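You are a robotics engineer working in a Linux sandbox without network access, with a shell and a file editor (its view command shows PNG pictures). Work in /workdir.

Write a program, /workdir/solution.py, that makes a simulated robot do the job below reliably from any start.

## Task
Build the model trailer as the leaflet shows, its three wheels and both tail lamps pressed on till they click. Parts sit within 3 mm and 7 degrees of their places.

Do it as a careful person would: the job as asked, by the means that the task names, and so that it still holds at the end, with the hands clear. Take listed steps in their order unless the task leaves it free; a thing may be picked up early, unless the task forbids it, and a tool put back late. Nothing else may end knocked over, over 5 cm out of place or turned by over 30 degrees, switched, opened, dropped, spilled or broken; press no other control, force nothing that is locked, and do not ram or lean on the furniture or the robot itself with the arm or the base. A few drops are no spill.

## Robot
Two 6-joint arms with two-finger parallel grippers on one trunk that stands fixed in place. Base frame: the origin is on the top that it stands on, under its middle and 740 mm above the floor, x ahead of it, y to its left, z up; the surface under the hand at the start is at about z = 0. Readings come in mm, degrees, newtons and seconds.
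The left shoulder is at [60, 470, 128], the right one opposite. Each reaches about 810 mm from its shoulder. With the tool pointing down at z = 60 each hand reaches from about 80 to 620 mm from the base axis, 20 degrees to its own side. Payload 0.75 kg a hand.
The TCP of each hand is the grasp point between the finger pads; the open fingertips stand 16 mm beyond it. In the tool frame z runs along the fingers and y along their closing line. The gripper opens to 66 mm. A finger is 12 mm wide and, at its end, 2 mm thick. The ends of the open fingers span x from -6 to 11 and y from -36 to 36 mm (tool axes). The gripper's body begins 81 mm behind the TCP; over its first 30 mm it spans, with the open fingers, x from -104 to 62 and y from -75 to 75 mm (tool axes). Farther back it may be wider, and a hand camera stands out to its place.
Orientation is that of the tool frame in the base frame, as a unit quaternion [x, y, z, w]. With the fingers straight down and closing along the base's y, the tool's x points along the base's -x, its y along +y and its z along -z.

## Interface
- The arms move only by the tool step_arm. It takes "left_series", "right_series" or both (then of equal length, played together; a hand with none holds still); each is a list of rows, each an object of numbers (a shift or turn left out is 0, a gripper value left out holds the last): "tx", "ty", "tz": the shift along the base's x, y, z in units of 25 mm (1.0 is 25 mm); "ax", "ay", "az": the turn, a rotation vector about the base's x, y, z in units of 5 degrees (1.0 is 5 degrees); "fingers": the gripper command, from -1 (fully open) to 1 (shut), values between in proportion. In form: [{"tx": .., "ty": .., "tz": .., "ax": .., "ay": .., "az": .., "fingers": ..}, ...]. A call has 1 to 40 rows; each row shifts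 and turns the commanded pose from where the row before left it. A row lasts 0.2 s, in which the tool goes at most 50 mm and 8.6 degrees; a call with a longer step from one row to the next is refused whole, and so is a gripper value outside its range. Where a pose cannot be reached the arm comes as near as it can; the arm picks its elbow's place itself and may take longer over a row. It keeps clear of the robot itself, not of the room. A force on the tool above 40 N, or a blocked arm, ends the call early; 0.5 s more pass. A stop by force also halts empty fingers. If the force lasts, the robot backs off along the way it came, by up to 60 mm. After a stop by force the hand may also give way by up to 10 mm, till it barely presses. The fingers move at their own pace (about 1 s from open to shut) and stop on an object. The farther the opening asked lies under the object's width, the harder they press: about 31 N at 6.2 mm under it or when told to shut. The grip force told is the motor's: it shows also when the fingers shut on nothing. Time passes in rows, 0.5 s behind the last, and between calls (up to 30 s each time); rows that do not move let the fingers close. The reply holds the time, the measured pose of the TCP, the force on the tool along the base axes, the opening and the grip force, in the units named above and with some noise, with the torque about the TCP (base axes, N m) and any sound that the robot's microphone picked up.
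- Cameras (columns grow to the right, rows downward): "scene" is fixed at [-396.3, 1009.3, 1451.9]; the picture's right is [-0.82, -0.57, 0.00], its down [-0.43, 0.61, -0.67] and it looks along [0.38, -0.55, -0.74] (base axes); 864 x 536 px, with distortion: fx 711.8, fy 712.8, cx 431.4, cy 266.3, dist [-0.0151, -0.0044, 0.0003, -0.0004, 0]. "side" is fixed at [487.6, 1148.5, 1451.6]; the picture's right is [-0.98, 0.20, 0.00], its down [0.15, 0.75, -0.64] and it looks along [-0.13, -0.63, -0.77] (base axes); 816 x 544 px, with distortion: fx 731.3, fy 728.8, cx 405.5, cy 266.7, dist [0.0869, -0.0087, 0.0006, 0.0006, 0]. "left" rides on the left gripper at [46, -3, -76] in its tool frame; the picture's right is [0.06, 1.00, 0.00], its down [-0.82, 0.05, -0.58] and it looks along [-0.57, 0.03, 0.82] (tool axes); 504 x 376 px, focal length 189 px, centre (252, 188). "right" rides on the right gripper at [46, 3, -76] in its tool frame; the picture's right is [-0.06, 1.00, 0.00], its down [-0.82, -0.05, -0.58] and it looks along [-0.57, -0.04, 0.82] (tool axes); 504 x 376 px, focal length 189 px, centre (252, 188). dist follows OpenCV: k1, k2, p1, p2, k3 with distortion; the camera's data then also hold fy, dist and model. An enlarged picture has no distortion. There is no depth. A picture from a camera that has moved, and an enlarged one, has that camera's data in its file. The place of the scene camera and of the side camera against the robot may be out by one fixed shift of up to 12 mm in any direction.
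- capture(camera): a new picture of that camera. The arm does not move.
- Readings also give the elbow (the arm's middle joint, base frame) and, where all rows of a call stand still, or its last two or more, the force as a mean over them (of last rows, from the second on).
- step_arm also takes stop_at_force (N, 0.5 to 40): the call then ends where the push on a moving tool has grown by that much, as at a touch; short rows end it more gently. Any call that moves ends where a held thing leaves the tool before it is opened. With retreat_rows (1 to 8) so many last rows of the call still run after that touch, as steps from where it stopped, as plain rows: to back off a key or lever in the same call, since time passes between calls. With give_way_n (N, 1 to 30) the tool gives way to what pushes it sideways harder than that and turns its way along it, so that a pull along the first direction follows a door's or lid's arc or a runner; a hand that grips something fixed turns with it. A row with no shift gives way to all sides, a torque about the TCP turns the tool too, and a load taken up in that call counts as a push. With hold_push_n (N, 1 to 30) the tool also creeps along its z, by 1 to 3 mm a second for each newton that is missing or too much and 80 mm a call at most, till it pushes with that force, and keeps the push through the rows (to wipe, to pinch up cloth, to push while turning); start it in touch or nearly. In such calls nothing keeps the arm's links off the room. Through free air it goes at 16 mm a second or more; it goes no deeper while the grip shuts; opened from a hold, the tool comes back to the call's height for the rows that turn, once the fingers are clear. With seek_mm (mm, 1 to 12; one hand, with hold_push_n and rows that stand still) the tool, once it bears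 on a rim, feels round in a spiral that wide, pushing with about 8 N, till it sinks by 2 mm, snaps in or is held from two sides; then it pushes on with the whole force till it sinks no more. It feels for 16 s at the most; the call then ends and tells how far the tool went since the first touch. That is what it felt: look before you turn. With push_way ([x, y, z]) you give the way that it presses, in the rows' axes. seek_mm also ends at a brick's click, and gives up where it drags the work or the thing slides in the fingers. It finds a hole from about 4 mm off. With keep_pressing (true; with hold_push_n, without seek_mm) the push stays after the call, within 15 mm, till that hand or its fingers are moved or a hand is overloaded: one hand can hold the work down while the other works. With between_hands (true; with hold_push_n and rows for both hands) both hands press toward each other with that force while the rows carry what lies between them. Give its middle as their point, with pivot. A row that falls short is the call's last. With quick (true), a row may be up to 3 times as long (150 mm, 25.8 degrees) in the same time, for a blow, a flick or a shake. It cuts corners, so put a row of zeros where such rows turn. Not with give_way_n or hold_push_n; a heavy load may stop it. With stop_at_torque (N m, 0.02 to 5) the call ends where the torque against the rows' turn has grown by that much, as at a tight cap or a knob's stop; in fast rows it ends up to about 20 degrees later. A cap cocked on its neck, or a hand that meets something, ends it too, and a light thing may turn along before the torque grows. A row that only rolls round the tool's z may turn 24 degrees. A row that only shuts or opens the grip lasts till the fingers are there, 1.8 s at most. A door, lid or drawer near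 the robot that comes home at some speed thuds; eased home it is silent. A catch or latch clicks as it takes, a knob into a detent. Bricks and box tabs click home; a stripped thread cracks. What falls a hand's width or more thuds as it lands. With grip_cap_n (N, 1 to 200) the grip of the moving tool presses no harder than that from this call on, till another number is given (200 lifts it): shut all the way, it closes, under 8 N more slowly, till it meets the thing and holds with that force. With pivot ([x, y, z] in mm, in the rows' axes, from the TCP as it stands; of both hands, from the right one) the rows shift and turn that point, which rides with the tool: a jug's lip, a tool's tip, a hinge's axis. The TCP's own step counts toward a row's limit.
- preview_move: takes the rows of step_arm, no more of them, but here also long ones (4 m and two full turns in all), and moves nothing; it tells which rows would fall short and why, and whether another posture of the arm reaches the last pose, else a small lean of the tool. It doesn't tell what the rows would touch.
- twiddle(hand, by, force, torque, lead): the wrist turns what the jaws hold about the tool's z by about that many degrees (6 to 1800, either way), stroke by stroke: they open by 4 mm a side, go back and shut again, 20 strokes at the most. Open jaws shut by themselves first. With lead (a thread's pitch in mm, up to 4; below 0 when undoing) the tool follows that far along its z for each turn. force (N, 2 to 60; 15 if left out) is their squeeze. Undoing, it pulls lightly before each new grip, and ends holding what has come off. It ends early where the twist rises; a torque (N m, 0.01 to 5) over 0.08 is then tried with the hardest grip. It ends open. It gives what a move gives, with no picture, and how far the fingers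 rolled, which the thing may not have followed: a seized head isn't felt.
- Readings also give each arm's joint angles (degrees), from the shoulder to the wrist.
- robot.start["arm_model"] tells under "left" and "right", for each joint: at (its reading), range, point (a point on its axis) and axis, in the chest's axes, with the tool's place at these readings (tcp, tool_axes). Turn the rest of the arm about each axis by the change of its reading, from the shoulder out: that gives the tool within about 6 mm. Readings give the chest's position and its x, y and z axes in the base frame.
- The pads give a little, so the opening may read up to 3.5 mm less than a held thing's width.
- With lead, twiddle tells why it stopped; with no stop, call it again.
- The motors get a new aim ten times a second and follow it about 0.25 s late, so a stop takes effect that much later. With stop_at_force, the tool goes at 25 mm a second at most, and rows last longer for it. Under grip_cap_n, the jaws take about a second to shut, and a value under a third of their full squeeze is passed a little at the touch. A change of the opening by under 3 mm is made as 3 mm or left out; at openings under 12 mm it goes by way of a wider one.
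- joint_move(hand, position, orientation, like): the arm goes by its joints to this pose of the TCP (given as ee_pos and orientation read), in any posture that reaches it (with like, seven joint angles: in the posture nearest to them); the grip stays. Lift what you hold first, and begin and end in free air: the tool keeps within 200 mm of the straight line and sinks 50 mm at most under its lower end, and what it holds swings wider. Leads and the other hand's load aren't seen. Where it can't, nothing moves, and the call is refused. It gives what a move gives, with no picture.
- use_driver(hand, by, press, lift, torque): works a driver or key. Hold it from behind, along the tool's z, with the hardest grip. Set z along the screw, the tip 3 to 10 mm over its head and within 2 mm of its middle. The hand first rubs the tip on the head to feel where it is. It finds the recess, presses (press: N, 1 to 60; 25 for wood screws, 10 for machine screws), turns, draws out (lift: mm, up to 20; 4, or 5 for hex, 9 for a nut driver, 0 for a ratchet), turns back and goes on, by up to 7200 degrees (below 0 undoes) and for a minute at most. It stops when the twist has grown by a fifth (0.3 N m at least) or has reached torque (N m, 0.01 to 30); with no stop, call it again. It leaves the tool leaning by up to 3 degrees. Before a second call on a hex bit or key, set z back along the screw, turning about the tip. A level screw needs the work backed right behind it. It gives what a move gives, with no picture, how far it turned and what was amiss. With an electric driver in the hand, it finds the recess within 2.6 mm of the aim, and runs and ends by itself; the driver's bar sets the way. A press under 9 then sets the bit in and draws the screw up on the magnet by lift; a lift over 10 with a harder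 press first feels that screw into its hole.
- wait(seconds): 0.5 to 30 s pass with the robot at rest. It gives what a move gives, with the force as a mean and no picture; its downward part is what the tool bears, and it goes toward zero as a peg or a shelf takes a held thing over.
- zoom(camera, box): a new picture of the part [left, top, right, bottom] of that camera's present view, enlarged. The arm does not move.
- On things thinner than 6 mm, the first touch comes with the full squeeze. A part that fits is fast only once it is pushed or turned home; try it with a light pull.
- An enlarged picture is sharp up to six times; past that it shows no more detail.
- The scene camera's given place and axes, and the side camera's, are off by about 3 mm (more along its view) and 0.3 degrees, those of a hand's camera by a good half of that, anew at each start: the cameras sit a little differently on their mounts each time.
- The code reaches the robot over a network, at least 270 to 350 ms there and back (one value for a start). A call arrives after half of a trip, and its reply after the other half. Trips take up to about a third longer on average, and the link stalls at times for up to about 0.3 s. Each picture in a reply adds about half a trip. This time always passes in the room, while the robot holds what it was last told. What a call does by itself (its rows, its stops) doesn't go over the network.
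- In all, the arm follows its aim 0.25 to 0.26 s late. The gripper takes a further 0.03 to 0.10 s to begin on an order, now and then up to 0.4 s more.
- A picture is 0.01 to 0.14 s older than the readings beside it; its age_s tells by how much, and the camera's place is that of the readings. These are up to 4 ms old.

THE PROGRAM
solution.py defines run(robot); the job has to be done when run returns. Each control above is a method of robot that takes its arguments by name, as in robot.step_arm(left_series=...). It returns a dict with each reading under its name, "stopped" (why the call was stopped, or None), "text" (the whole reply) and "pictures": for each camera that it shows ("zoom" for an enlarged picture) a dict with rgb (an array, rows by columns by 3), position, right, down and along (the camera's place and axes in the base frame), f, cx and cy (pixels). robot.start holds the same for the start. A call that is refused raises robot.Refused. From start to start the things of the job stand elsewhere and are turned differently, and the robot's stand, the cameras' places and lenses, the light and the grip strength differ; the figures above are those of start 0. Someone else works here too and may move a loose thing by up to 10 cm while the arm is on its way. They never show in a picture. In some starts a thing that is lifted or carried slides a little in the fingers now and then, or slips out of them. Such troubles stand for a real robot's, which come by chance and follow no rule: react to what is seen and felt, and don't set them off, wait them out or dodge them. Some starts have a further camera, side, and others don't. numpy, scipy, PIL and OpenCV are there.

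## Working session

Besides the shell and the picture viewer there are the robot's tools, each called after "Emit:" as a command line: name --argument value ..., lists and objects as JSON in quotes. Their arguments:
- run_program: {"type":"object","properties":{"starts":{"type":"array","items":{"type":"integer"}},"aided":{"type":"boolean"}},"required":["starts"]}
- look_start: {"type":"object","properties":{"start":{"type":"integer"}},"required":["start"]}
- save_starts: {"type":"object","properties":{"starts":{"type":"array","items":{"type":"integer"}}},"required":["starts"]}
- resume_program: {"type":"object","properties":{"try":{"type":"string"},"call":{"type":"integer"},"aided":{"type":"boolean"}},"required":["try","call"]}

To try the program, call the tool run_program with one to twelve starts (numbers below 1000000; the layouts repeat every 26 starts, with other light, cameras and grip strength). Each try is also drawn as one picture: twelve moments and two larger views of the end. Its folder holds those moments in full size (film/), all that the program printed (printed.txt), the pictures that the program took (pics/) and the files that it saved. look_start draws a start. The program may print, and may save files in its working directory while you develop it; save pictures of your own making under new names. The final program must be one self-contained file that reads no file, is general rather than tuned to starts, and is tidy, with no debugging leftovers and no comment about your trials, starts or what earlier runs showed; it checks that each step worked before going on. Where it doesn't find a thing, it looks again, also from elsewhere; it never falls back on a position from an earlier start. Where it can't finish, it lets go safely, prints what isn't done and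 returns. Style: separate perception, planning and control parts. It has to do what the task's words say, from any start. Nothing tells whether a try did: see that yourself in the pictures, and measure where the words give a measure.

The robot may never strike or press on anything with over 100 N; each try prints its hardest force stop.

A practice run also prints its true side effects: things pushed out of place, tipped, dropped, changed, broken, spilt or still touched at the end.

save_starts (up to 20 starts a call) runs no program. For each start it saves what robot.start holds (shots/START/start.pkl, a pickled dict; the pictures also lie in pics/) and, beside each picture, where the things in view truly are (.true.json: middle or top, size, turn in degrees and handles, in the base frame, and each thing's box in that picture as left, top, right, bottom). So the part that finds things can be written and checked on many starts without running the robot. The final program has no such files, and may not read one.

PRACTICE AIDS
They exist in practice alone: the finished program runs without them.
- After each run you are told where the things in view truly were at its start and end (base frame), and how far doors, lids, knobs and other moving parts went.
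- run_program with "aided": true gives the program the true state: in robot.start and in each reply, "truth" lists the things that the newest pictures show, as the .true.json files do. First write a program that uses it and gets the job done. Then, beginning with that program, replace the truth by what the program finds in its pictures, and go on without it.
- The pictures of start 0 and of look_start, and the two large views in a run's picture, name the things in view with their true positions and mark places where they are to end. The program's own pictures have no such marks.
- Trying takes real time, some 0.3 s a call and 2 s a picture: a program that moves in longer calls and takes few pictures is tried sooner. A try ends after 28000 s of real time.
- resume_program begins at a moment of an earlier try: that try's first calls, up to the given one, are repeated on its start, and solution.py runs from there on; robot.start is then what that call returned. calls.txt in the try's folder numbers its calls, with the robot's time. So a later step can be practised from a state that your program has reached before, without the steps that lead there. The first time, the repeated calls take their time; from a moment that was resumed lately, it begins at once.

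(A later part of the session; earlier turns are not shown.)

```bash
cd /workdir; cat src/50_*
```

```text
# =============================================================================
# Control: the moves of the hands
# =============================================================================

WORK_SPOT = np.array([290., 0., DECK])
# A wheel that has clicked stands out less than this.
CLICKED_WHEEL = 0.9
# Views of the chassis (bearing, slant, distance, roll) that work all joints of an arm.
CALIBRATION_VIEWS = [(0, 42, 370, 0), (0, 25, 250, 0), (0, 15, 250, 90), (0, 5, 250, 155),
                     (35, 45, 290, 0), (0, 52, 270, 0), (-35, 45, 290, 0), (0, 15, 250, -90)]
# Views of the table (radius and azimuth from the shoulder, slant), the likeliest first.
SURVEY_VIEWS = [(190, 48, 0), (310, 35, 10), (390, 25, 36), (420, 22, 12), (400, 58, 20), (300, 0, 10),
                (320, 80, 25), (500, 30, 30), (500, 70, 30), (450, 0, 30), (200, 30, 20)]


def go(arm, goal, gap=None, floor=115.):
    arm.follow(route(arm, goal, floor, [arm.held.points] if arm.held else []), gap)


def park(arm):
    goal = shift(300, 400 * arm.side, 220) @ DOWN
    if norm(difference(arm.tool, goal)) > 20:
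        go(arm, goal)


def watch(arm, point):
    """Lets an empty hand look at a point from its own side."""
    goal = viewpoint(arm, point, 0, 52, 260, offset=8)
    if norm(difference(arm.tool, goal)) > 25:
        go(arm, goal, OPEN, 100)


def measure_fingers(arm):
    views = []
    for gap in (20., OPEN):
        arm.grip(gap)
        views.append((look(arm, apply(arm.tool, finger_points(OPEN, (0, 10)))), gap))
    return arm.calibration.fit_fingers(views)


def sight_chassis(scene, arm):
    """Fits of the chassis from the calibration views of one arm."""
    sightings = []
    loose = certainty(20, 5)
    for bearing, slant, distance, roll in CALIBRATION_VIEWS:
        middle = WORK_SPOT if scene.chassis is None else apply(scene.chassis, (-30, 0, DECK))
        goal = within_reach(arm, viewpoint(arm, middle, bearing * arm.side, slant, distance, roll * arm.side))
        if leeway(arm.shoulder, arm.joints(goal)) < 0 or elbow_room(arm, goal) < 25:
            continue
        go(arm, goal, OPEN)
        if scene.chassis is None:
            view = look(arm, middle + grid(220, 110))
            fit = search_chassis(scene.trailer, view, middle, 160, range(0, 360, 4), loose)
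        else:
            view = look(arm, scene.chassis_points(), 5)
            fit = fit_shape(scene.trailer, scene.chassis, [view], loose, 6)
            if fit.support < 0.75:
                centre = apply(scene.chassis, CHASSIS_MIDDLE)
                fit = search_chassis(scene.trailer, view, centre, 130, yaw_of(scene.chassis) + np.arange(-60, 61, 3), loose)
        fit = fit_shape(scene.trailer, fit.T, [view], loose, 1.5)
        trace("sight", arm.name, fit.support, fit.count, view=view, items=[(scene.trailer, fit.T)])
        if fit.support > 0.72 and fit.count > 100:
            sightings.append((arm.calibration, view, fit))
            scene.chassis = calibrate(sightings, level(fit.T))[0]
    if sightings:
        arm.cast = complex(np.mean([view.grey() for _, view, _ in sightings]))
    return sightings


def calibrate_arms(scene):
    for _ in range(3):
        sightings = []
        for arm in scene.arms:
            park(arm.other)
            park(arm)
            ok = measure_fingers(arm)
            trace("fingers", ok, arm.calibration.camera_shift)
            sightings += sight_chassis(scene, arm)
        scene.chassis, misfits = calibrate(sightings, scene.chassis)
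        trace("calibrated", misfits.round(), scene.chassis[:2, 3], yaw_of(scene.chassis))
        if misfits.max() < 8:
            return


def find_stand(scene):
    arm = scene.rig.right
    park(arm.other)
    go(arm, viewpoint(arm, (500, -10, 0), 0, 42, 340, offset=15), OPEN)
    stand = stand_foot(look(arm, lattice((430, 620), (-110, 90), (0,)))) - 5
    scene.rig.room, scene.work_pose = room_shape(stand), work_pose(stand)


def survey(scene, kinds):
    """Looks over the table with both hands, first where parts were lost, till none of these kinds is missing."""
    views = [(arm, place * (1, 1, 0), slant) for place in scene.last_places[::-1] for slant in (5, 35)
             for arm in sorted(scene.arms, key=lambda a: norm(a.shoulder - place))]
    views += [(arm, apply(shift(*arm.shoulder[:2]) @ rot_z(-azimuth * arm.side), radius * X), slant)
              for radius, azimuth, slant in SURVEY_VIEWS for arm in scene.arms[::-1]]
    for arm, target, slant in views:
        if not any(missing_parts(scene)[kind] for kind in kinds):
            scene.last_places = []
            return
        if norm(arm.other.tool[:2, 3] - target[:2]) < 350:
            park(arm.other)
        goal = vantage(arm, target, slant, 330)
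        if goal is not None:
            go(arm, goal, OPEN)
            around = apply(pose(goal[:3, :3], target), lattice((-110, 110), (-200, 200), (0,)))
            scene.spot(arm, around, missing_parts(scene))


def bring_chassis(scene):
    """Lifts the chassis a little and sets it down in its working pose."""
    for _ in range(4):
        off = difference(scene.chassis, scene.work_pose)
        if norm(off[:2]) < 10 and abs(off[5]) < 5:
            return
        found = plan_chassis_move(scene, scene.work_pose)
        if not found:
            return
        arm, grasp, poses = found
        trace("bring", arm.name, grasp.width, grasp.T[:3, 2], len(poses), poses[-1][:3, 3], yaw_of(poses[-1]))
        park(arm.other)
        planned = scene.chassis
        go(arm, planned @ grasp.T @ shift(z=-60), OPEN)
        arm.renew_aim()
        seen = scene.track_chassis(arm)
        if norm(difference(planned, scene.chassis)) > 8:
            continue
        arm.grip(pick_opening(grasp))
        arm.line(seen @ grasp.T @ shift(z=-15))
        arm.line(shift(z=-1) @ seen @ grasp.T, step=4)
        arm.grip(0)
        trace("gripped chassis", arm.gap, difference(seen @ grasp.T, arm.tool))
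        if abs(arm.gap - grasp.width + 1) < 3:
            hold = inv(scene.chassis) @ arm.tool
            arm.line(poses[0] @ hold, step=3)
            arm.follow([arm.joints(T @ hold) for T in poses[1:]])
            trace("carried", arm.gap, arm.force)
            arm.line(level(poses[-1], -1) @ hold, step=2)
            scene.chassis = level(poses[-1])
        arm.grip(pick_opening(grasp))
        arm.line(arm.tool @ shift(z=-60))
        arm.grip(OPEN)
        scene.track_chassis(arm)


def pick(scene, plan):
    part, arm, grasp = plan.part, plan.arm, plan.grasp

    def refit(*earlier):
        view = scene.refit(arm, part, earlier)
        if norm(difference(plan.source @ grasp.T, part.T @ grasp.T)) > 18:
            raise Trouble(f"the {part.kind.name} lies otherwise than it seemed")
        return view

    part.T = plan.source
    go(arm, side_view(scene, arm, part, grasp), OPEN)
    aside = refit()
    arm.line(part.T @ grasp.T @ shift(z=-40), gap=pick_opening(grasp))
    arm.renew_aim()
    refit(aside)
    goal = part.T @ grasp.T
    arm.line(goal @ shift(z=-22), goal, step=5)
    miss = difference(arm.tool, goal)
    if norm(miss[:3]) > 1:
        arm.inch(arm.tool[:3, 3], miss)
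    before = arm.tool
    arm.grip(0)
    trace("gripped", arm.gap, grasp.width, "miss", miss[:3], difference(before, goal)[:3], "moved", difference(before, arm.tool)[:3])
    if not -4 < arm.gap - grasp.width < 1.5:
        raise Trouble(f"the grip missed the {part.kind.name}")
    arm.held = Part(part.kind, grasp.centred(inv(arm.tool) @ part.T), grasp)
    scene.loose.remove(part)
    arm.line(shift(z=25) @ arm.tool, step=5)


def seat_pose(arm, seat, chassis, out):
    """The tool's pose at which its part is so far out of its seat."""
    return chassis @ seat.nearest(inv(chassis) @ arm.tool @ arm.held.T) @ shift(z=out) @ inv(arm.held.T)


def seat_offset(arm, seat, chassis):
    return seat.offset(inv(chassis) @ arm.tool @ arm.held.T)


def nose_of(arm):
    """The pose of the held part's leading end."""
    return arm.tool @ arm.held.T @ shift(z=arm.held.kind.points[:, 2].min())


def line_up(scene, arm, seat):
    """Brings the held part over the mouth of its seat; gives the chassis and what is still amiss."""
    for count in range(4):
        chassis = scene.gauge(arm, seat)
        axis, nose = (chassis @ seat.T)[:3, 2], nose_of(arm)
        miss = difference(nose, seat_pose(arm, seat, chassis, seat.depth) @ inv(arm.tool) @ nose)
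        gap = -miss[:3] @ axis
        error = norm(miss[:3] + gap * axis) + abs(miss[3:] @ axis) * RAD * seat.kind.radius
        trace("align", miss, "gap", gap, "error", error)
        if error < 0.6 + 0.15 * count or count == 3:
            return chassis, miss
        miss[:3] += np.clip(gap, 1, 4) * axis
        arm.inch(nose[:3, 3], 0.85 * miss)


def wiggle(axes, travel, width, twist, rows=24):
    """Steps along the -z of these axes that circle ever wider, and at last close in again."""
    share = np.linspace(0, 1, rows + 1)
    size, phase = np.interp(share, (0, 0.1, 0.8, 1), (0, 0.5, 1, 0)), np.arange(rows + 1) * 2 * np.pi / 5
    path = np.stack([width * size * np.cos(phase), width * size * np.sin(phase), -travel * share,
                     0 * size, 0 * size, twist * size * np.sin(0.7 * phase)], 1)
    return np.diff(path, axis=0) @ np.kron(np.eye(2), axes[:3, :3].T)


def enter(scene, arm, seat):
    """Lines the held part up with the mouth of its seat and wiggles it in a little way."""
    chassis = scene.gauge(arm, seat)
    arm.line(*(seat_pose(arm, seat, chassis, seat.depth + out) for out in (7, 2.5)), step=3)
    for attempt in range(4):
        chassis, miss = line_up(scene, arm, seat)
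        width = 1.2 + 0.4 * attempt + 0.4 * seat.sideways
        twist = 0 if seat.kind.round else min(2, 0.6 * width / seat.kind.radius / RAD)
        arm.inch(nose_of(arm)[:3, 3], miss / 2, miss / 2, *wiggle(chassis @ seat.T, min(seat.depth, 7), width, twist))
        chassis = scene.gauge(arm, seat)
        sunk = seat.depth - seat_offset(arm, seat, chassis)[2]
        trace("ENTER", seat.name, attempt, "sunk", sunk, scene.note[2])
        if sunk > min(3, seat.depth / 2):
            return chassis
        arm.renew_aim()
        arm.inch(nose_of(arm)[:3, 3], *-wiggle(chassis @ seat.T, 7, 0, 0, 3))
    raise Trouble(f"the {seat.name} would not go in")


def slide_home(scene, arm, seat, chassis):
    down = -(chassis @ seat.T)[:3, 2]
    for force in (10, 18, 26, 33) if seat.clicks else (2, 5):
        clicks = arm.rig.clicks
        goal = seat_pose(arm, seat, chassis, 0)
        if force in (2, 10):
            arm.line(goal, step=3)
        arm.play(arm.pushing(goal, np.outer((0.5, 0.7, 0.85, 1, 1), force * down)))
        trace("push", force, arm.force, arm.gap)
        chassis = scene.gauge(arm, seat)
        if arm.rig.clicks > clicks if seat.clicks else seat_offset(arm, seat, chassis)[2] < 0.8:
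            break
    arm.relax()
    return chassis


def let_go(arm):
    """Opens the fingers a little, draws them off and opens them wide."""
    gap = drop_opening(arm.held.grasp) if arm.held else arm.gap + 5
    arm.held = None
    arm.grip(gap)
    arm.line(within_reach(arm, arm.tool @ shift(z=-42)), step=5)
    arm.grip(OPEN)


def set_down(scene, arm, target):
    """Sets the held part on the table at this pose."""
    goal = target @ inv(arm.held.T)
    park(arm.other)
    go(arm, shift(z=25) @ goal)
    arm.line(shift(z=-1.5) @ goal, step=3)
    scene.loose.append(Part(arm.held.kind, target))
    let_go(arm)


def hover(scene, arm, seat):
    """Carries the held part to above its seat, even if the chassis is moved meanwhile."""
    held = arm.held
    for _ in range(3):
        planned = scene.chassis
        score, target = way_to_put(scene, arm, held, held.grasp, seat.target(planned), seat.depth)
        if score <= 0:
            break
        mouth = target @ shift(z=seat.depth + 7 - seat.short)
        lift = np.clip(TRAILER_TOP + 7 - apply(mouth, held.kind.points)[:, 2].min(), 10, 55)
        go(arm, within_reach(arm, shift(z=lift) @ mouth @ inv(held.T)))
        watch(arm.other, target[:3, 3] + 15 * Z)
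        arm.renew_aim()
        arm.outlook, arm.other.outlook = np.eye(4), scene.track_chassis(arm.other) @ inv(scene.chassis)
        if norm(difference(planned, scene.chassis)) < 8:
            return
    raise Trouble(f"the hand cannot bring the {seat.name} to its place")


def put_on(scene, arm, seat):
    hover(scene, arm, seat)
    clicks = arm.rig.clicks
    chassis = enter(scene, arm, seat)
    if seat.sideways:
        arm.inch(nose_of(arm)[:3, 3], *wiggle(chassis @ seat.T, seat_offset(arm, seat, chassis)[2] - 2, 0.5, 0, 8))
    else:
        chassis = slide_home(scene, arm, seat, chassis)
    scene.mount(seat, inv(chassis) @ arm.tool @ arm.held.T)
    if arm.rig.clicks > clicks:
        scene.clicked.add(seat)
    let_go(arm)
    scene.inspect(arm, seat)


def press_down(scene, seat):
    """Presses on the top of a part with shut fingertips."""
    top = scene.mounted[seat] @ shift(z=seat.kind.points[:, 2].max())
    ways = [(ease(arm, T, (4, 6), scene.obstacles(T[:3, 3]), 0, []), arm, inv(scene.chassis) @ T)
            for arm in scene.arms for yaw in range(0, 360, 90)
            for T in [scene.chassis @ shift(*top[:3, 3]) @ rot_z(yaw) @ DOWN @ shift(-PINCH[0], 0, -TIP - 5)]]
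    _, arm, above = max(ways, key=lambda way: way[0])
    watch(arm.other, apply(scene.chassis, top[:3, 3]))
    go(arm, shift(z=40) @ scene.chassis @ above, OPEN)
    arm.renew_aim()
    planned, chassis = scene.chassis, scene.track_chassis(arm)
    if norm(difference(planned, chassis)) > 15:
        raise Trouble("the chassis was moved")
    arm.grip(30 if seat.kind is WHEEL else 4)
    arm.line(shift(z=10) @ chassis @ above, chassis @ above, step=5)
    clicks = arm.rig.clicks
    for force in (12, 20, 28):
        arm.play(arm.pushing(shift(z=-6) @ chassis @ above, np.outer((0.3, 0.5, 0.7, 0.85, 1, 1), -force * Z)))
        trace("press", force, arm.force, difference(chassis @ above, arm.tool), view=look(arm.other, apply(arm.tool, PINCH), 30))
        if arm.rig.clicks > clicks:
            scene.clicked.add(seat)
            break
    arm.relax()
    arm.line(shift(z=40) @ chassis @ above, step=5)
    arm.grip(OPEN)
    scene.inspect(arm, seat)
    if seat not in scene.clicked:
        raise Trouble(f"the {seat.name} did not click")


def thumb_pose(point, way, slant):
    """The tool pose whose fingertips touch a point, leaning so far toward a level way."""
    return shift(*point) @ rot_z(np.arctan2(way[1], way[0]) / RAD) @ rot_y(-slant) @ DOWN @ shift(2, 0, -TIP)


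def press_wheels(scene):
    """Presses the two side wheels on between the hands. Two clicks may sound as one, so the wheels' depth decides."""
    rig = scene.rig
    seats, goals, ways = {}, {}, {}
    for arm in scene.arms:
        seat = seats[arm] = max(LEAFLET[0], key=lambda s: (scene.chassis @ s.T)[1, 3] * arm.side)
        wheel = scene.chassis @ scene.mounted[seat]
        ways[arm] = -(scene.chassis @ seat.T)[:3, 2]
        go(arm, thumb_pose(apply(wheel, 25 * Z), ways[arm], 32), 34)
        arm.renew_aim()
    for arm in scene.arms:
        goals[arm] = thumb_pose(apply(scene.locate(arm, seats[arm]), 10 * Z), ways[arm], 32)
        arm.line(shift(*-2 * ways[arm]) @ goals[arm], step=3)
    last, clicks = 0, rig.clicks
    for force in (8, 16, 21, 25, 29, 34):
        rig.step({arm: arm.rows(arm.pushing(goals[arm], np.outer(np.linspace(last, force, 6)[1:], ways[arm] - 0.06 * Z)))
                  for arm in scene.arms})
        last = force
        trace("squeeze", force, *[x for arm in scene.arms for x in (arm.force, difference(goals[arm], arm.tool)[:3])], rig.clicks)
        if rig.clicks - clicks >= (2 if force < 29 else 1):
            break
    rig.step({arm: arm.rows(arm.pushing(goals[arm], np.outer(np.linspace(last, -3, 6)[1:], ways[arm]))) for arm in scene.arms})
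    for arm in scene.arms:
        arm.line(shift(*-25 * ways[arm]) @ goals[arm], step=5)
    for arm in scene.arms:
        watch(arm, apply(scene.chassis, DECK * Z))
    for arm in scene.arms:
        arm.outlook = scene.track_chassis(arm) @ inv(scene.chassis)
    for arm in scene.arms:
        scene.inspect(arm, seats[arm])
        if seats[arm].offset(scene.mounted[seats[arm]])[2] < CLICKED_WHEEL:
            scene.clicked.add(seats[arm])
    if not scene.clicked.issuperset(seats.values()):
        raise Trouble("a side wheel did not click")
```

```bash
cd /workdir; cat src/00_* src/05_* src/10_* src/12_* 
```

```text
"""Builds the model trailer with two soft arms, guided by their hand cameras.

The file has five parts: geometry, the shapes of the things, perception, control
of the arms, and planning with the steps of the leaflet. Lengths are in mm and
angles in degrees; a pose is a 4 x 4 matrix.
"""
import contextlib
import copy
import functools
import itertools

import cv2
import numpy as np
from scipy.spatial.distance import cdist
from scipy.spatial.transform import Rotation

cv2.setNumThreads(1)

# =============================================================================
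# Geometry
# =============================================================================

RAD = np.pi / 180
X, Y, Z = np.eye(3)


def unit(v):
    v = np.asarray(v, float)
    return v / np.maximum(np.linalg.norm(v, axis=-1, keepdims=True), 1e-12)


def norm(v):
    return float(np.linalg.norm(v))


def wrap(angle, period=360):
    return (angle + period / 2) % period - period / 2


def pose(rotation=None, position=(0, 0, 0)):
    T = np.eye(4)
    if rotation is not None:
        T[:3, :3] = rotation
    T[:3, 3] = position
    return T


def shift(x=0., y=0., z=0.):
    return pose(None, (x, y, z))


def turn(rotvec):
    return pose(cv2.Rodrigues(np.asarray(rotvec, float) * RAD)[0])


def rot_x(angle):
    return turn(X * angle)


def rot_y(angle):
    return turn(Y * angle)


def rot_z(angle):
    return turn(Z * angle)


def inv(T):
    return pose(T[:3, :3].T, -T[:3, :3].T @ T[:3, 3])


def apply(T, points):
    return np.asarray(points, float) @ T[:3, :3].T + T[:3, 3]


def yaw_of(T):
    return np.arctan2(T[1, 0], T[0, 0]) / RAD


def angle_between(a, b):
    return np.arccos(np.clip(unit(a) @ unit(b), -1, 1)) / RAD


def nudged(T, step):
    """T shifted by step[:3] and turned about its own origin by step[3:] (outer axes)."""
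    return pose(turn(step[3:])[:3, :3] @ T[:3, :3], T[:3, 3] + step[:3])


def difference(A, B):
    """The step that nudges pose A to pose B."""
    rotvec = Rotation.from_matrix(B[:3, :3] @ A[:3, :3].T).as_rotvec(degrees=True)
    return np.concatenate([B[:3, 3] - A[:3, 3], rotvec])


def aligning(a, b):
    """The shortest turn that takes direction a to direction b."""
    axis = np.cross(unit(a), unit(b))
    if norm(axis) < 1e-9:
        axis = np.cross(a, X if abs(unit(a)[0]) < 0.9 else Y)
    return turn(unit(axis) * angle_between(a, b))


def lattice(*ticks):
    return np.array(list(itertools.product(*ticks)), float)


def level(T, z=0.):
    """T set upright on a surface at height z."""
    return shift(T[0, 3], T[1, 3], z) @ rot_z(yaw_of(T))


# =============================================================================
# The arm's build
# =============================================================================

JOINT_AXES = (Z, Y, Y, Z, Y, Z)
LINKS = [shift(*p) for p in ((0, 0, 0), (59.55, 0, 300), (0, 0, 300), (0, 0, 0), (0, 0, 0), (0, 0, 199.7))]
# The joints' ranges, less the stretched or folded elbow and the straight wrist.
JOINT_RANGES = np.array([(-170, 170), (-100, 66), (30, 159), (-170, 170), (12, 122), (-171, 171)])


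def chain(shoulder, q):
    """The tool's pose at these joint angles, with each joint's place and axis."""
    T, places, axes = shift(*shoulder), [], []
    for angle, axis, link in zip(q, JOINT_AXES, LINKS):
        places.append(T[:3, 3])
        axes.append(T[:3, :3] @ axis)
        T = T @ turn(axis * angle) @ link
    return T, np.array(places), np.array(axes)


def joints_for(shoulder, T):
    """The joint angles that give this tool pose, or come nearest to it."""
    wrist = apply(T, -LINKS[5][:3, 3]) - shoulder
    upper, fore = norm(LINKS[1][:3, 3]), LINKS[2][2, 3]
    crank = np.arcsin(LINKS[1][0, 3] / upper)
    bend = np.arccos(np.clip((wrist @ wrist - upper ** 2 - fore ** 2) / (2 * upper * fore), -1, 0.99))
    lean = np.arctan2(norm(wrist[:2]), wrist[2]) - np.arctan2(fore * np.sin(bend), upper + fore * np.cos(bend))
    q = np.array([np.arctan2(wrist[1], wrist[0]), lean - crank, bend + crank]) / RAD
    M = (rot_z(q[0]) @ rot_y(q[1] + q[2])).T @ T
    hand = np.arctan2(M[1, 2], M[0, 2]), np.arccos(np.clip(M[2, 2], -1, 1)), np.arctan2(M[2, 1], -M[2, 0])
    return np.concatenate([q, np.array(hand) / RAD])


def leeway(shoulder, q):
    """About how far the joints may turn till one is at its end or the elbow is beyond the table."""
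    x, y, _ = shoulder + apply(rot_z(q[0]) @ rot_y(q[1]), LINKS[1][:3, 3])
    return min((q - JOINT_RANGES[:, 0]).min(), (JOINT_RANGES[:, 1] - q).min(), (535 - abs(y)) / 5, (x + 80) / 5)


def joint_loads(shoulder, q, force=np.zeros(3)):
    """The torques (N m) of the arm's weight on its joints, and those that a force of the tool takes."""
    T, places, axes = chain(shoulder, q)

    def torques(point, load, count=6):
        return (np.cross(point - places, load) * axes).sum(1) / 1000 * (np.arange(6) < count)

    weight = (torques(apply(T, -110 * Z), -8.8 * Z) + torques(places[2:4].mean(0), -6.4 * Z, 3)
              + torques((places[1] + 2 * places[2]) / 3, -7.8 * Z, 2))
    return weight, torques(apply(T, 10 * Z), force)


# =============================================================================
# Shapes: convex solids, which hide things and collide, and points on their edges
# =============================================================================

CORNER, LIMB, GROOVE, PAINT = range(4)
OWN, ANY, DARKER, LIGHTER, STEEL = range(5)
SLABS = 5
FAR = 1e4


class Shape:
    """A rigid thing. Each solid is the cut of five slabs; each edge point holds its
    place, its tangent, the normals of its two faces, its rounding, its kind, its weight and
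    its tint, which tells the colour inside the edge. A smooth thing shows no creases; clarity
    tells how well the edges show as against those of a plain box."""

    def __init__(self, spacing=2., smooth=False, clarity=1.):
        self.spacing, self.smooth, self.clarity, self.tint = spacing, smooth, clarity, OWN
        self.colour = self.telltale = None
        self.edges = np.zeros((0, 16))
        self.normals = np.zeros((0, SLABS, 3))
        self.bounds = np.zeros((0, SLABS, 2))

    def solid(self, normals, bounds, T=np.eye(4)):
        spare = SLABS - len(normals)
        normals = np.array(list(normals) + [Z] * spare, float) @ T[:3, :3].T
        bounds = np.array(list(bounds) + [(-FAR, FAR)] * spare, float)
        self.normals = np.concatenate([self.normals, [normals]])
        self.bounds = np.concatenate([self.bounds, [bounds + (normals @ T[:3, 3])[:, None]]])

    def points(self, places, tangents, faces_a, faces_b, rounding, kind, T, weight=1.):
        count = len(places)
        axes = [np.broadcast_to(v, (count, 3)) @ T[:3, :3].T for v in (tangents, faces_a, faces_b)]
        rows = np.hstack([apply(T, places), *axes, np.tile([rounding, kind, weight, self.tint], (count, 1))])
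        self.edges = np.vstack([self.edges, rows])

    def line(self, a, b, face_a, face_b, rounding=0., kind=CORNER, T=np.eye(4), weight=1.):
        a, b = np.array(a, float), np.array(b, float)
        count = max(1, int(round(norm(b - a) / self.spacing - 0.6)))
        places = a + (np.arange(count)[:, None] + 1) / (count + 1) * (b - a)
        if kind == CORNER:
            places = places - rounding * (np.array(face_a) + face_b)
        self.points(places, unit(b - a), face_a, face_b, rounding, kind, T, weight)

    def box_edges(self, lo, hi, rounding=0.5, skip="", T=np.eye(4), weight=1.):
        """The edges of a box, but for those of the faces named in skip, as in "-z +x"."""
        ends = np.array([lo, hi], float)
        for along in range(3):
            i, j = (along + 1) % 3, (along + 2) % 3
            for si, sj in itertools.product((0, 1), repeat=2):
                if "-+"[si] + "xyz"[i] in skip or "-+"[sj] + "xyz"[j] in skip:
                    continue
                a, b = ends[0] + rounding, ends[1] - rounding
                a[i] = b[i] = ends[si, i]
                a[j] = b[j] = ends[sj, j]
                self.line(a, b, np.eye(3)[i] * (2 * si - 1), np.eye(3)[j] * (2 * sj - 1),
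                          rounding, T=T, weight=weight)

    def block(self, lo, hi, T=np.eye(4)):
        self.solid(np.eye(3), zip(lo, hi), T)

    def box(self, lo, hi, rounding=0.5, skip="", T=np.eye(4), weight=1.):
        self.block(lo, hi, T)
        self.box_edges(lo, hi, rounding, skip, T, weight)

    def pocket(self, outer, inner, z0, z1, T=np.eye(4)):
        """Four walls round a rectangle; outer and inner are half sizes."""
        (ox, oy), (ix, iy) = outer, inner
        self.box_edges((-ox, -oy, z0), (ox, oy, z1), 0.7, T=T)
        for half in (T, T @ rot_z(180)):
            self.block((ix, -oy, z0), (ox, oy, z1), half)
            self.block((-ox, iy, z0), (ox, oy, z1), half)
            for z, face, rounding in ((z1, Z, 0.5), (z0 + 0.1, -Z, 0.3)):
                self.line((ix, -iy, z), (ix, iy, z), face, -X, rounding, T=half)
                self.line((-ix, iy, z), (ix, iy, z), face, -Y, rounding, T=half)

    def ring(self, radius, z, face=1, wall=1, rounding=0., kind=CORNER, T=np.eye(4), weight=1.):
        """A circle round z between a flat face (1 up, -1 down) and a wall (1 outer, -1 inner)."""
        count = max(10, int(2 * np.pi * radius / self.spacing))
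        angles = np.arange(count) * 2 * np.pi / count
        out = np.stack([np.cos(angles), np.sin(angles), 0 * angles], 1)
        places = out * (radius - wall * rounding) + Z * (z - face * rounding)
        second = face * Z if kind == PAINT else wall * out
        self.points(places, np.cross(face * Z, out), face * Z, second, rounding, kind, T, weight)

    def drum(self, radius, z0, z1, T=np.eye(4)):
        sides = [rot_z(45 * k)[:3, 0] for k in range(4)]
        self.solid(sides + [Z], [(-0.93 * radius, 0.93 * radius)] * 4 + [(z0, z1)], T)

    def rod(self, radius, z0, z1, T=np.eye(4), weight=1.):
        """A cylinder round z, with its two outlines."""
        self.drum(radius, z0, z1, T)
        for a, b in ((z0, z1), (z1, z0)):
            self.line(Z * a, Z * b, X, Y, radius, LIMB, T, weight)

    def add(self, other, T=np.eye(4), edges=True):
        R = T[:3, :3]
        for normals, bounds in zip(other.normals, other.bounds):
            self.solid(normals, bounds, T)
        if edges:
            e = other.edges
            moved = [apply(T, e[:, :3])] + [e[:, k:k + 3] @ R.T for k in (3, 6, 9)] + [e[:, 12:]]
            self.edges = np.vstack([self.edges, np.hstack(moved)])
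        return self

    def surface(self):
        """The places of the edge points on the surface."""
        e = self.edges[self.edges[:, 13] == CORNER]
        return e[:, :3] + e[:, 12:13] * (e[:, 6:9] + e[:, 9:12])

    def outline(self, eye):
        """The edge points that face an eye: their rows, places and outward directions."""
        e = self.edges
        place, tangent, a, b, kind = e[:, :3], e[:, 3:6], e[:, 6:9], e[:, 9:12], e[:, 13]
        rounding = e[:, 12:13]
        to_eye = eye - place
        sight = unit(to_eye)
        see_a, see_b = (a * sight).sum(1) > 0.03, (b * sight).sum(1) > 0.03
        out = unit(np.cross(tangent, sight))
        limb = kind == LIMB
        out[(kind == CORNER) & ((out * (a + b)).sum(1) < 0)] *= -1
        across = to_eye - tangent * (to_eye * tangent).sum(1, keepdims=True)
        sine = np.minimum(rounding / np.linalg.norm(across, axis=1, keepdims=True), 0.9)
        grazing = np.sqrt(1 - sine ** 2) * out + sine * unit(across)
        crease = see_a & see_b & ~limb
        places = place + rounding * np.where(crease[:, None], unit(a + b), grazing)
        blurred = crease & (kind == CORNER) & self.smooth
        blurred |= (kind == PAINT) & ((a * sight).sum(1) < 0.3)
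        rows = np.flatnonzero((see_a | see_b | limb) & ~blurred & (np.abs((tangent * sight).sum(1)) < 0.97))
        return rows, places[rows], out[rows], crease[rows]

    def hides(self, eye, points, grow=0., slack=0.4):
        """Whether a solid, grown by so much, lies between the eye and each point."""
        if not len(points) or not len(self.normals):
            return np.zeros(len(points), bool)
        rays = (points - eye).astype(np.float32)
        limit = 1 - slack / np.linalg.norm(rays, axis=1)
        enter = np.zeros((len(self.normals), len(rays)), np.float32)
        leave = np.tile(limit, (len(self.normals), 1))
        for k in range(SLABS):
            normals = self.normals[:, k]
            rate = normals.astype(np.float32) @ rays.T
            rate[np.abs(rate) < 1e-6] = 1e-6
            lo, hi = ((self.bounds[:, k, side] + g - normals @ eye).astype(np.float32)[:, None] / rate
                      for side, g in ((0, -grow), (1, grow)))
            enter = np.maximum(enter, np.minimum(lo, hi))
            leave = np.minimum(leave, np.maximum(lo, hi))
        return (enter < leave).any(0)

    def clearance(self, points, solids=slice(None)):
        """About how far each point lies outside the shape; below 0 inside."""
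        along = self.normals[solids] @ np.transpose(points)
        return np.maximum(self.bounds[solids, :, :1] - along, along - self.bounds[solids, :, 1:]).max(1).min(0)

    def least_clearance(self, points, most):
        """The clearance of the nearest of these points, up to so much."""
        lo, hi = points.min(0), points.max(0)
        middle, half = self.normals @ (lo + hi) / 2, np.abs(self.normals) @ (hi - lo) / 2
        near = (np.maximum(self.bounds[..., 0] - middle, middle - self.bounds[..., 1]) - half).max(1) < most
        return min(most, self.clearance(points, near).min()) if near.any() else most


def mirrors(sx=(1, -1), sy=(1, -1)):
    return [np.diag([a, b, 1., 1.]) for a in sx for b in sy]


# The chassis frame lies on the table under the middle of the four posts, with x to the rear.
DECK = 47.
AXLE = shift(8, 0, 28)
TRAILER_TOP = 90.
CHASSIS_MIDDLE = np.array([-57, 0, DECK])


def chassis_shape():
    s = Shape(2.5)
    s.box((-114, -48, 41), (96, 48, DECK), 0.7)
    for y in range(-30, 31, 10):
        s.line((-68, y, DECK + 0.1), (68, y, DECK + 0.1), Z, Z, kind=GROOVE)
    s.pocket((25.5, 17.5), (22.5, 14.5), DECK, 53)
    for M in mirrors():
        s.box((70, 38, DECK), (80, 48, 79), 0.5, "-x -y", M)
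        for a, b in ((-5, -2.4), (2.4, 5)):
            s.box((64, 43 + a, DECK), (70, 43 + b, 79), 0.4, "+x", M)
            s.box((75 + a, 32, DECK), (75 + b, 38, 79), 0.4, "+y", M)
        s.rod(2.4, 79, 90, M @ shift(75, 43))
        s.box((33, 48, 41), (45, 74, 45), 0.6, "-y", shift(8) @ M)
        s.rod(2.4, 45, 53, shift(8) @ M @ shift(39, 64))
    for M in mirrors(sx=(1,)):
        s.pocket((10.5, 17.5), (7.5, 15), DECK, 57, M @ shift(-99, 30.5))
        s.box((-7, 0, -7), (7, 53.8, 7), 1.2, "-y", AXLE @ M)
        s.box((87, 32, DECK), (91, 40, 55), 0.5, "", M)
        for x in (82, -100):
            s.rod(2.5, 2, 41, M @ shift(x, 34))
            s.ring(6, 2, T=M @ shift(x, 34))
    s.box_edges((-13, -13, DECK), (13, 13, 57), 1.0, "-y +y", shift(-99))
    s.ring(10.35, 57, 1, -1, 0.3, T=shift(-99))
    s.block((-13, -13, DECK), (13, 13, 56.7), shift(-99))
    s.box((-191, -6, 35), (-114, 6, 45), 1., "+x -x")
    s.box((-152, -8, 31), (-136, 8, 46.8), 1.2)
    s.ring(6, 2, T=shift(-178))
    s.block((-210, -6, 33), (-191, 6, 54))
    return s


TIP = 16.2


def finger_corners(back):
    """The corners of a finger's cross section, so far behind its tip."""
    x0, x1, y0, y1 = -2 - 0.37 * back, 8.1 + 0.19 * back, 0.1 * back, 1.56 + 0.46 * back
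    return np.array([(x, y, TIP - back) for x, y in ((x1, y0), (x1, y1), (x0, y1), (x0, y0))])


def finger_shape(side):
    """One finger in the tool frame, with its tip on the middle plane."""
    s = Shape(1.5)
    M = np.diag([1., side, 1., 1.])
    tip, root = finger_corners(0), finger_corners(20)
    faces = unit(np.cross(root - tip, np.roll(tip, -1, 0) - tip))
    s.solid(list(faces) + [Z], [(-FAR, n @ p) for n, p in zip(faces, tip)] + [(-60, TIP)], M)
    s.block((-20, 6, -56), (28, 26, -42), M)
    for k in range(4):
        s.line(tip[k], root[k], faces[k - 1], faces[k], T=M)
        s.line(tip[k - 1], tip[k], faces[k - 1], Z, T=M, weight=2)
    return s


def hand_shape():
    """The gripper's rail, its bracket and the wrist."""
    s = Shape()
    s.block((-25, -75, -112), (25, 75, -81))
    s.block((-104, -30, -140), (0, 30, -85))
    s.block((-35, -35, -230), (35, 35, -112))
    return s


def room_shape(stand):
    """What stands round the job: the trunk, the arms' bases, any wall beside the table, and the
    leaflet's stand with its foot at this x."""
    s = Shape()
    s.drum(26, 0, 1000)
    s.drum(54, 0, 60)
    for side in (1, -1):
        s.drum(65, 0, 170, shift(60, 470 * side))
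        s.drum(112, 0, 94, shift(60, 470 * side))
        s.solid([side * Y], [(600, FAR)])
    s.solid([unit((1, 0, -0.4)), Y, Z], [(0, FAR), (-300, 280), (0, 340)], shift(stand))
    return s


CHASSIS = chassis_shape()
FINGERS = {side: finger_shape(side) for side in (1, -1)}
HAND = hand_shape()
```

```bash
cd /workdir; cat src/14_* src/30_*
```

```text
# =============================================================================
# The loose parts. Each frame lies in the middle of the underside; a wheel's lies
# in the middle of the tyre, with the stub pointing down.
# =============================================================================

def rounded(length, width, height, rounding, seam=None):
    s = Shape(1.2, smooth=True)
    lo, hi = np.array([-length / 2, -width / 2, 0]), np.array([length / 2, width / 2, height])
    s.box_edges(lo, hi, rounding)
    s.block(lo + 0.25 * rounding, hi - 0.25 * rounding)
    for T in (np.eye(4), rot_z(180)) if seam else ():
        s.line((hi[0], lo[1] + rounding, seam), (hi[0], hi[1] - rounding, seam), X, X, kind=GROOVE, T=T, weight=0.5)
        s.line((lo[0] + rounding, hi[1], seam), (hi[0] - rounding, hi[1], seam), Y, Y, kind=GROOVE, T=T, weight=0.5)
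    return s


def wheel_shape():
    s = Shape(1.5, smooth=True, clarity=0.8)
    s.tint = DARKER
    s.rod(26, -8.5, 8.5)
    for face in (1, -1):
        s.ring(26, face * 8.8, face, 1, 0.1, weight=0.5)
        for T in map(rot_z, range(0, 360, 45)):
            s.block((17, -8, 0), (20, 8, 9.9), T @ rot_x(90 - 90 * face))
            s.line((18, -7.5, face * 10.1), (18, 7.5, face * 10.1), unit((1, 0, 4 * face)), unit((-1, 0, 4 * face)), T=T, weight=0.5)
    s.tint = LIGHTER
    s.ring(13.25, 9.4, kind=PAINT, weight=1.5)
    s.ring(13, -8.4, -1, kind=PAINT, weight=1.5)
    s.tint = STEEL
    s.rod(2.1, -21, -12, weight=0.5)
    s.ring(2.1, -21, -1, 1, 0.5, weight=0.5)
    return s


def mudguard_shape():
    s = Shape(1.5)
    s.box((-18, -12, 14), (18, 12, 18), 0.1, "-x +x")
    top, foot = np.array([18, 0, 18]), np.array([32.3, 0, 4])
    slope = unit(foot - top)
    for M in mirrors(sy=(1,)):
        s.box((32.3, -12, 0), (46, 12, 4), 0.2, "-x", M)
        s.ring(2.95, 4, 1, -1, 0.1, T=M @ shift(39))
        s.box((0, -12, -4), (norm(foot - top), 12, 0), 0.1, "-x +x",
              M @ pose(np.array([slope, Y, np.cross(slope, Y)]).T, top))
        s.line(top - 12 * Y, top + 12 * Y, Z, np.cross(slope, Y), T=M)
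    return s


def lamp_shape():
    s = Shape(1.2, smooth=True)
    s.box_edges((-5.9, -8.9, 0), (5.9, 8.9, 10), 1.2, "+z")
    s.box_edges((-6.2, -9, 10), (6.2, 9, 15.2), 2.4, "-z")
    s.block((-5.6, -8.6, 0.4), (5.6, 8.6, 14.5))
    for T in (np.eye(4), rot_z(180)):
        s.line((5.8, -7, 9.9), (5.8, 7, 9.9), X, X, kind=GROOVE, T=T, weight=0.5)
        s.line((-4, 8.6, 9.9), (4, 8.6, 9.9), Y, Y, kind=GROOVE, T=T, weight=0.5)
        s.line((2.4, -4.4, 0), (2.4, 4.4, 0), -Z, -Z, kind=PAINT, T=T)
        s.line((-2.4, 4.4, 0), (2.4, 4.4, 0), -Z, -Z, kind=PAINT, T=T)
    return s


def can_shape():
    s = rounded(14, 29, 34.4, 3)
    s.clarity = 0.88
    s.box((-1.3, -8.7, 37.4), (1.3, 8.7, 39.5), 0.7, weight=0.5)
    return s


def bottle_shape():
    s = Shape(1.2, smooth=True, clarity=0.82)
    s.rod(10, 0, 25)
    s.drum(7, 0, 31)
    s.ring(10, 33, 1, 1, 8.6)
    s.tint = ANY
    s.ring(10, 0, -1, 1, 1, weight=0.5)
    s.rod(2.9, 33, 37)
    s.ring(2.9, 38, 1, 1, 0.3)
    return s


def rack_shape():
    s = Shape(2.5, clarity=0.85)
    for M in mirrors():
        s.box((-6, -6, 0), (6, 6, 8), 0.7, "-x -y", M @ shift(75, 43))
        s.ring(3, 8, 1, -1, 0.2, T=M @ shift(75, 43))
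        s.box((29, 25.5, 8), (39, 29, 13), 0.5, "", M, 0.5)
        s.box((35.5, 10, 8), (39, 20, 13), 0.5, "", M, 0.5)
    for y in (-43, 43):
        s.box((-69, y - 5, 0), (69, y + 5, 8), 0.8, "-x +x")
    for x in (-75, -34, 0, 34, 75):
        s.box((x - 5, -38, 0), (x + 5, 38, 8), 0.8, "-y +y")
    return s


def board_shape(length):
    s = Shape(1.5)
    s.box((-length / 2, -2, 0), (length / 2, 2, 32), 0.8)
    s.edges[np.abs(s.edges[:, 4]) > 0.9, 14] = 5
    s.edges[np.abs(s.edges[:, 5]) > 0.9, 14] = 2
    return s


def tent_shape():
    s = rounded(70, 50, 20.4, 3.8)
    s.tint = ANY
    for x in (-19.05, -16.85, 16.85, 19.05):
        s.line((x, -8, 20.4), (x, 8, 20.4), Z, Z, kind=PAINT, weight=2)
    return s


class Kind:
    """A sort of part. Its colour holds the ranges of hue, saturation and brightness; its telltale
    is the share of these that nothing round it has. A grip is a point between the fingertips, the
    closing axis and the width there. The part stays put with one of its ups pointing upward."""

    def __init__(self, name, shape, colour, grips, ups=(Z,), turns=2, telltale=True):
        self.name, self.shape, self.grips = name, shape, grips
        shape.colour, shape.telltale = colour, colour if telltale is True else telltale
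        self.symmetries = [rot_z(360 * k / turns) for k in range(turns)]
        self.round = turns > 2
        self.points = shape.surface()
        self.middle = (self.points.min(0) + self.points.max(0)) / 2
        self.radius = np.linalg.norm(self.points - self.middle, axis=1).max()
        self.rests = [shift(z=-(self.points @ up).min()) @ aligning(up, Z) for up in ups]

    def nearest(self, T, other):
        """The pose that looks like T and is turned least from another."""
        if self.round:
            return pose((aligning(other[:3, 2], T[:3, 2]) @ other)[:3, :3], T[:3, 3])
        return min((T @ S for S in self.symmetries), key=lambda U: norm(difference(U, other)[3:]))


WOOD, PLANKS = ((24, 44), (0.42, 0.9), (25, 300)), ((27, 41), (0.59, 0.85), (25, 300))
WHEEL = Kind("wheel", wheel_shape(), ((-180, 180), (0, 0.22), (0, 70)),
             [((0, 0, 0), Y, 52.4), ((18, 0, 0), Z, 20)], (X, -Z, unit((0.45, 0, 1))), 24)
MUDGUARD = Kind("mudguard", mudguard_shape(), ((60, 130), (0.12, 0.9), (15, 300)), [((0, 0, 16), Y, 24)], (Z, Y, -Z))
LAMP = Kind("tail lamp", lamp_shape(), ((10, 48), (0.4, 9), (15, 300)),
            [((0, 0, 10.5), Y, 18), ((1.5, 0, 10.5), Y, 18), ((0, 0, 8), X, 12)], (Z, X, Y, -Z),
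            telltale=((20, 45), (0.75, 9), (15, 300)))
CHEST = Kind("tool chest", rounded(44, 28, 24, 1.6, 18.3), ((45, 65), (0.7, 9), (15, 300)),
             [((0, 0, 15), Y, 28), ((0, 0, 15), X, 44)], (Z, Y, X))
CAN = Kind("jerry can", can_shape(), ((-20, 18), (0.4, 9), (15, 300)), [((0, 0, 25), Y, 29), ((0, 0, 25), X, 14)], (Z, X, Y))
BOTTLE = Kind("gas bottle", bottle_shape(), ((-180, -60), (0.1, 9), (15, 300)), [((0, 0, 20), Y, 20)], (Z, X), 24,
              ((-170, -100), (0.3, 9), (15, 300)))
LONG_BOARD = Kind("long board", board_shape(139), WOOD, [((0, 0, 22), Y, 4)], (Z, Y), telltale=PLANKS)
SHORT_BOARD = Kind("short board", board_shape(75), WOOD, [((0, 0, 22), Y, 4)], (Z, Y), telltale=PLANKS)
RACK = Kind("roof rack", rack_shape(), ((-180, 180), (0, 0.2), (40, 300)), [((0, 0, 5), X, 10)], telltale=None)
TENT = Kind("tent case", tent_shape(), ((28, 60), (0.15, 0.5), (35, 300)), [((0, 0, 12), Y, 50)], telltale=None)
BOARDS = (LONG_BOARD, SHORT_BOARD)
KINDS = (WHEEL, MUDGUARD, LAMP, CHEST, CAN, BOTTLE, RACK, TENT, *BOARDS)


# =============================================================================
# Perception: keeping track of the chassis and the parts with the hand cameras
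# =============================================================================

class Trouble(Exception):
    """A step did not work out as it should."""


class Part:
    """A part with its pose: on the table, or in the tool frame while it is held."""

    def __init__(self, kind, T, grasp=None):
        self.kind, self.T, self.grasp = kind, T, grasp

    @property
    def middle(self):
        return apply(self.T, self.kind.middle)

    @property
    def points(self):
        return apply(self.T, self.kind.points[::len(self.kind.points) // 60 + 1])


def hand_screens(tool, gap, margin):
    """The parts of a hand that may stand between a camera and a thing."""
    return [(FINGERS[side], tool @ shift(0, side * gap / 2), margin) for side in FINGERS] + [(HAND, tool, 2)]


def look(arm, points, margin=0., screens=()):
    """An enlarged picture of the hand camera that holds these points and a margin (mm) round them."""
    camera = arm.lens.moved(arm.tool @ arm.calibration.mount)
    size = np.array([camera.width, camera.height], float)
    around = np.reshape(points, (-1, 1, 3)) + margin * grid(1, 1, camera.T[:3, :2].T)
    pixels = np.clip(camera.project(around.reshape(-1, 3)), 0, size)
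    half = size * np.clip(((np.ptp(pixels, axis=0) + 12) / size).max(), 1 / 6, 1) / 2
    middle = np.clip((pixels.min(0) + pixels.max(0)) / 2, half, size - half)
    box = np.round(np.concatenate([middle - half, middle + half])).tolist()
    view = View(arm.rig.call("zoom", camera=arm.name, box=box)["pictures"]["zoom"], arm.cast)
    arm.q = joints_for(arm.shoulder, view.given @ inv(arm.calibration.given_mount))
    hands = hand_screens(arm.tool, arm.gap + 2.6, 0.6) + hand_screens(arm.other.tool, arm.other.gap, 1.2)
    return view.moved(arm.tool @ arm.calibration.mount, hands + list(screens))


ON_TABLE = certainty((20, 20, 2), (0.4, 0.4, 10))
TABLE_CELLS = lattice(range(70, 500, 10), range(-320, 321, 10), (0,))
TABLE_GREY = (-180, 180), (0, 0.2), (45, 300)


class Scene:
    """What is known of the things on the table: the trailer as built so far, and the loose parts."""

    def __init__(self, rig):
        self.rig, self.arms = rig, rig.arms
        self.chassis = self.work_pose = None
        self.trailer = CHASSIS
        self.mounted, self.clicked = {}, set()
        self.loose, self.last_places = [], []
        self.bareness = np.zeros(len(TABLE_CELLS))

    def mount(self, seat, T):
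        """Notes a part as sitting at T in the chassis frame, or with None as gone from its seat."""
        self.mounted = {s: U for s, U in {**self.mounted, seat: T}.items() if U is not None}
        self.trailer = Shape().add(CHASSIS)
        for s, U in self.mounted.items():
            self.trailer.add(s.kind.shape, s.nearest(U) if s.holds(U) else U, s.kind is RACK)

    def obstacles(self, near, but=None):
        parts = [(p.kind.shape, p.T) for p in self.loose if p is not but and norm(p.middle - near) < 130 + p.kind.radius]
        return parts + [(self.trailer, self.chassis)]

    def screens(self, near, but=None):
        return [(shape, T, 0.5) for shape, T in self.obstacles(near, but)] + self.held_screens()

    def held_screens(self):
        return [(arm.held.kind.shape, arm.tool @ arm.held.T, 1.5) for arm in self.arms if arm.held]

    def chassis_points(self):
        return apply(self.chassis, CHASSIS.surface()[::20])

    def track_chassis(self, arm):
        """Finds the chassis anew in a picture of this arm."""
        view = look(arm, self.chassis_points(), 5, self.held_screens())
        fit = fit_shape(self.trailer, self.chassis, [view], ON_TABLE, 6)
        centre, yaw = apply(self.chassis, CHASSIS_MIDDLE), yaw_of(self.chassis)
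        for reach, swing in ((25, 9), (130, 60)):
            if fit.support < 0.74:
                if reach > 50:
                    view = look(arm, centre + grid(220, 110), 0, self.held_screens())
                found = search_chassis(self.trailer, view, centre, reach, yaw + np.arange(-swing, swing + 1, 3), ON_TABLE)
                fit = max(fit, found, key=lambda f: f.score)
        trace("track", arm.name, fit.support, fit.count, difference(self.chassis, fit.T), view=view, items=[(self.trailer, fit.T)])
        if fit.support < 0.62 or fit.count < 60:
            raise Trouble("the chassis was not seen")
        self.chassis = level(fit.T)
        return fit.T

    def spot(self, arm, points, wanted):
        """Adds the loose parts that this arm's camera shows round these points, up to so many of each kind."""
        def known():
            return [(p.kind.shape, p.T, 0.5) for p in self.loose] + [(self.trailer, self.chassis, 0.), (arm.rig.room, np.eye(4), 0.)]

        view = look(arm, points, 0, known())
        free = open_pixels(view)
        for kind, count in wanted.items():
            for place, lie in (blob_places if kind.shape.telltale else outline_places)(kind, view, free) if count else ():
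                if not count or any(p.kind.shape.clearance(apply(inv(p.T), [place]))[0] < 3 for p in self.loose):
                    continue
                close = look(arm, place, 1.15 * kind.radius + 10, known())
                fit = identify(kind, close, place, lie)
                good = convincing(kind, fit, close) and arm.rig.room.clearance(apply(fit.T, kind.points)).min() > -15
                trace("found" if good else "nofind", kind.name, fit.support, apply(fit.T, kind.middle), fit.T[2, :3], view=close, items=[(kind.shape, fit.T)])
                if good:
                    self.loose.append(Part(kind, fit.T))
                    count -= 1
        trace("survey", arm.name, view=view)
        pixels = view.project(TABLE_CELLS)[None]
        seen = view.shows(pixels) * sample(open_pixels(view.moved(view.T, view.screens + known())), pixels)
        self.bareness += (seen * (2 * sample(view.mask(TABLE_GREY), pixels) - 1))[0]

    def refit(self, arm, part, earlier=()):
        """Fits a part anew from close by, along with earlier views; one that is not there is forgotten."""
        view = look(arm, part.points, 8, self.screens(part.middle, part))
        fit = fit_resting(part.kind, part.T, [*earlier, view], 6)
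        if earlier:
            fit = fit_shape(part.kind.shape, fit.T, [view], certainty((3, 3, 0.1), (0.1, 0.1, 3)), 2)
        if fit.support < 0.7:
            fit = max(fit, identify(part.kind, view, part.middle, part.T), key=lambda f: f.score + 0.05 * (f is fit))
        trace("refit", part.kind.name, fit.support, difference(part.T, fit.T), "bottom", apply(fit.T, part.kind.points)[:, 2].min(), view=view, items=[(part.kind.shape, fit.T)])
        if fit.support < 0.55:
            self.loose.remove(part)
            self.last_places.append(part.middle)
            raise Trouble(f"the {part.kind.name} is not where it was seen")
        part.T = part.kind.nearest(fit.T, part.T)
        return view

    def locate(self, arm, seat):
        """The pose of the part in a seat as this arm sees it, without a view of the chassis."""
        T = self.chassis @ self.mounted[seat]
        view = look(arm, apply(T, seat.kind.points), 8, [(CHASSIS, self.chassis, 0.)])
        fit = fit_shape(seat.kind.shape, T, [view], certainty(3, 0.5), 5)
        trace("locate", seat.name, fit.support, difference(T, fit.T), view=view, items=[(seat.kind.shape, fit.T)])
        if fit.support < 0.5:
            raise Trouble(f"the {seat.name} is not where it was left")
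        return fit.T

    def register(self, arm, seat, points, screens):
        """A close picture of these points, with its camera placed in the chassis frame."""
        around = apply(self.chassis, seat.T[:3, 3] * (0.7, 0.4, 0) + grid(80, 80) + DECK * Z)
        views = [look(arm, around, 10), look(arm, points, 8)]
        steps = np.pad(grid(9, 6), ((0, 0), (0, 3)))
        fit = seek_shape(self.trailer, arm.outlook @ self.chassis, views, ON_TABLE, steps, 0.76, screens)
        if fit.support < 0.55:
            trace("register failed", arm.name, fit.support, fit.count, views=views, items=[(self.trailer, fit.T)])
            raise Trouble("the chassis was not seen")
        to_chassis = inv(fit.T)
        hands = [(shape, to_chassis @ T, grow) for shape, T, grow in views[1].screens]
        view = views[1].moved(to_chassis @ views[1].T, hands + [(self.trailer, np.eye(4), 0.)])
        view.doubt = 0.3
        return view, fit

    def stereo(self, arm, seat, points, screens):
        """Views of these points from both hands in the chassis frame, and the chassis as this arm sees it."""
        (far, by_other), (near, by_own) = (self.register(a, seat, points, screens) for a in (arm.other, arm))
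        self.note = (np.array([by_other.support, by_own.support]), "moved", difference(arm.other.outlook @ self.chassis, by_other.T)[[0, 1, 5]], "cams", difference(by_other.T, by_own.T)[[0, 1, 2, 5]])
        self.chassis = level(by_own.T)
        arm.outlook, arm.other.outlook = by_own.T @ inv(self.chassis), by_other.T @ inv(self.chassis)
        return [far, near], by_own.T

    def gauge(self, arm, seat):
        """Measures how the arm holds its part, near its seat; gives the chassis as this arm sees it."""
        held = arm.held
        points = np.vstack([apply(arm.tool, held.points), apply(self.chassis, seat.T[:3, 3])])
        views, chassis = self.stereo(arm, seat, points, self.held_screens())
        tool = inv(chassis) @ arm.tool
        pinch = apply(tool @ held.T, held.grasp.point)
        slips = [difference(tool @ held.T, shift(*pinch + way) @ turn(angle * tool[:3, 1]) @ shift(*-pinch) @ tool @ held.T)
                 for angle in (0, -12, 12, -28, 28) for way in grid(7, 7, (tool[:3, 0], tool[:3, 2]))]
        prior = certainty((3, 1, 3), (0.8, 5, 0.8), tool)
        fit = seek_shape(held.kind.shape, tool @ held.T, views, prior, slips, 0.74)
        trace("gauge", fit.support, "off", seat.offset(fit.T), "inhand", difference(held.T, inv(tool) @ fit.T), *self.note,
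              views=views, items=[(self.trailer, np.eye(4)), (held.kind.shape, fit.T)], dump=(tool, held.T))
        if fit.support < 0.45:
            raise Trouble(f"the {held.kind.name} was not seen in the fingers")
        held.T = held.kind.nearest(inv(tool) @ fit.T, held.T)
        return chassis

    def inspect(self, arm, seat):
        """Measures how the part in a seat sits; one that is not there is forgotten."""
        shape, T = seat.kind.shape, self.mounted[seat]
        self.mount(seat, None)
        try:
            views, _ = self.stereo(arm, seat, apply(self.chassis @ T, seat.kind.points), [(shape, self.chassis @ T, 1.5)])
        finally:
            self.mount(seat, T)
        fit = fit_shape(shape, seat.nearest(T) @ shift(z=seat.offset(T)[2]), views, certainty((0.3, 0.3, 3), 0.3, seat.T), 2.5)
        free = seek_shape(shape, T, views, certainty(3, 3), np.pad(grid(5, 5, (X, Y, Z)), ((0, 0), (0, 3))), 0.74)
        trace("inspect", seat.name, fit.support, "off", seat.offset(fit.T), free.support, seat.offset(free.T), self.note[0], views=views, items=[(self.trailer, np.eye(4)), (seat.kind.shape, fit.T)])
        if free.score > fit.score + 0.08:
            fit = free
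        self.mount(seat, fit.T if fit.support > 0.45 else None)
        if seat not in self.mounted:
            self.last_places.append(apply(self.chassis, T[:3, 3]))
            raise Trouble(f"the {seat.name} is not in its place")
```

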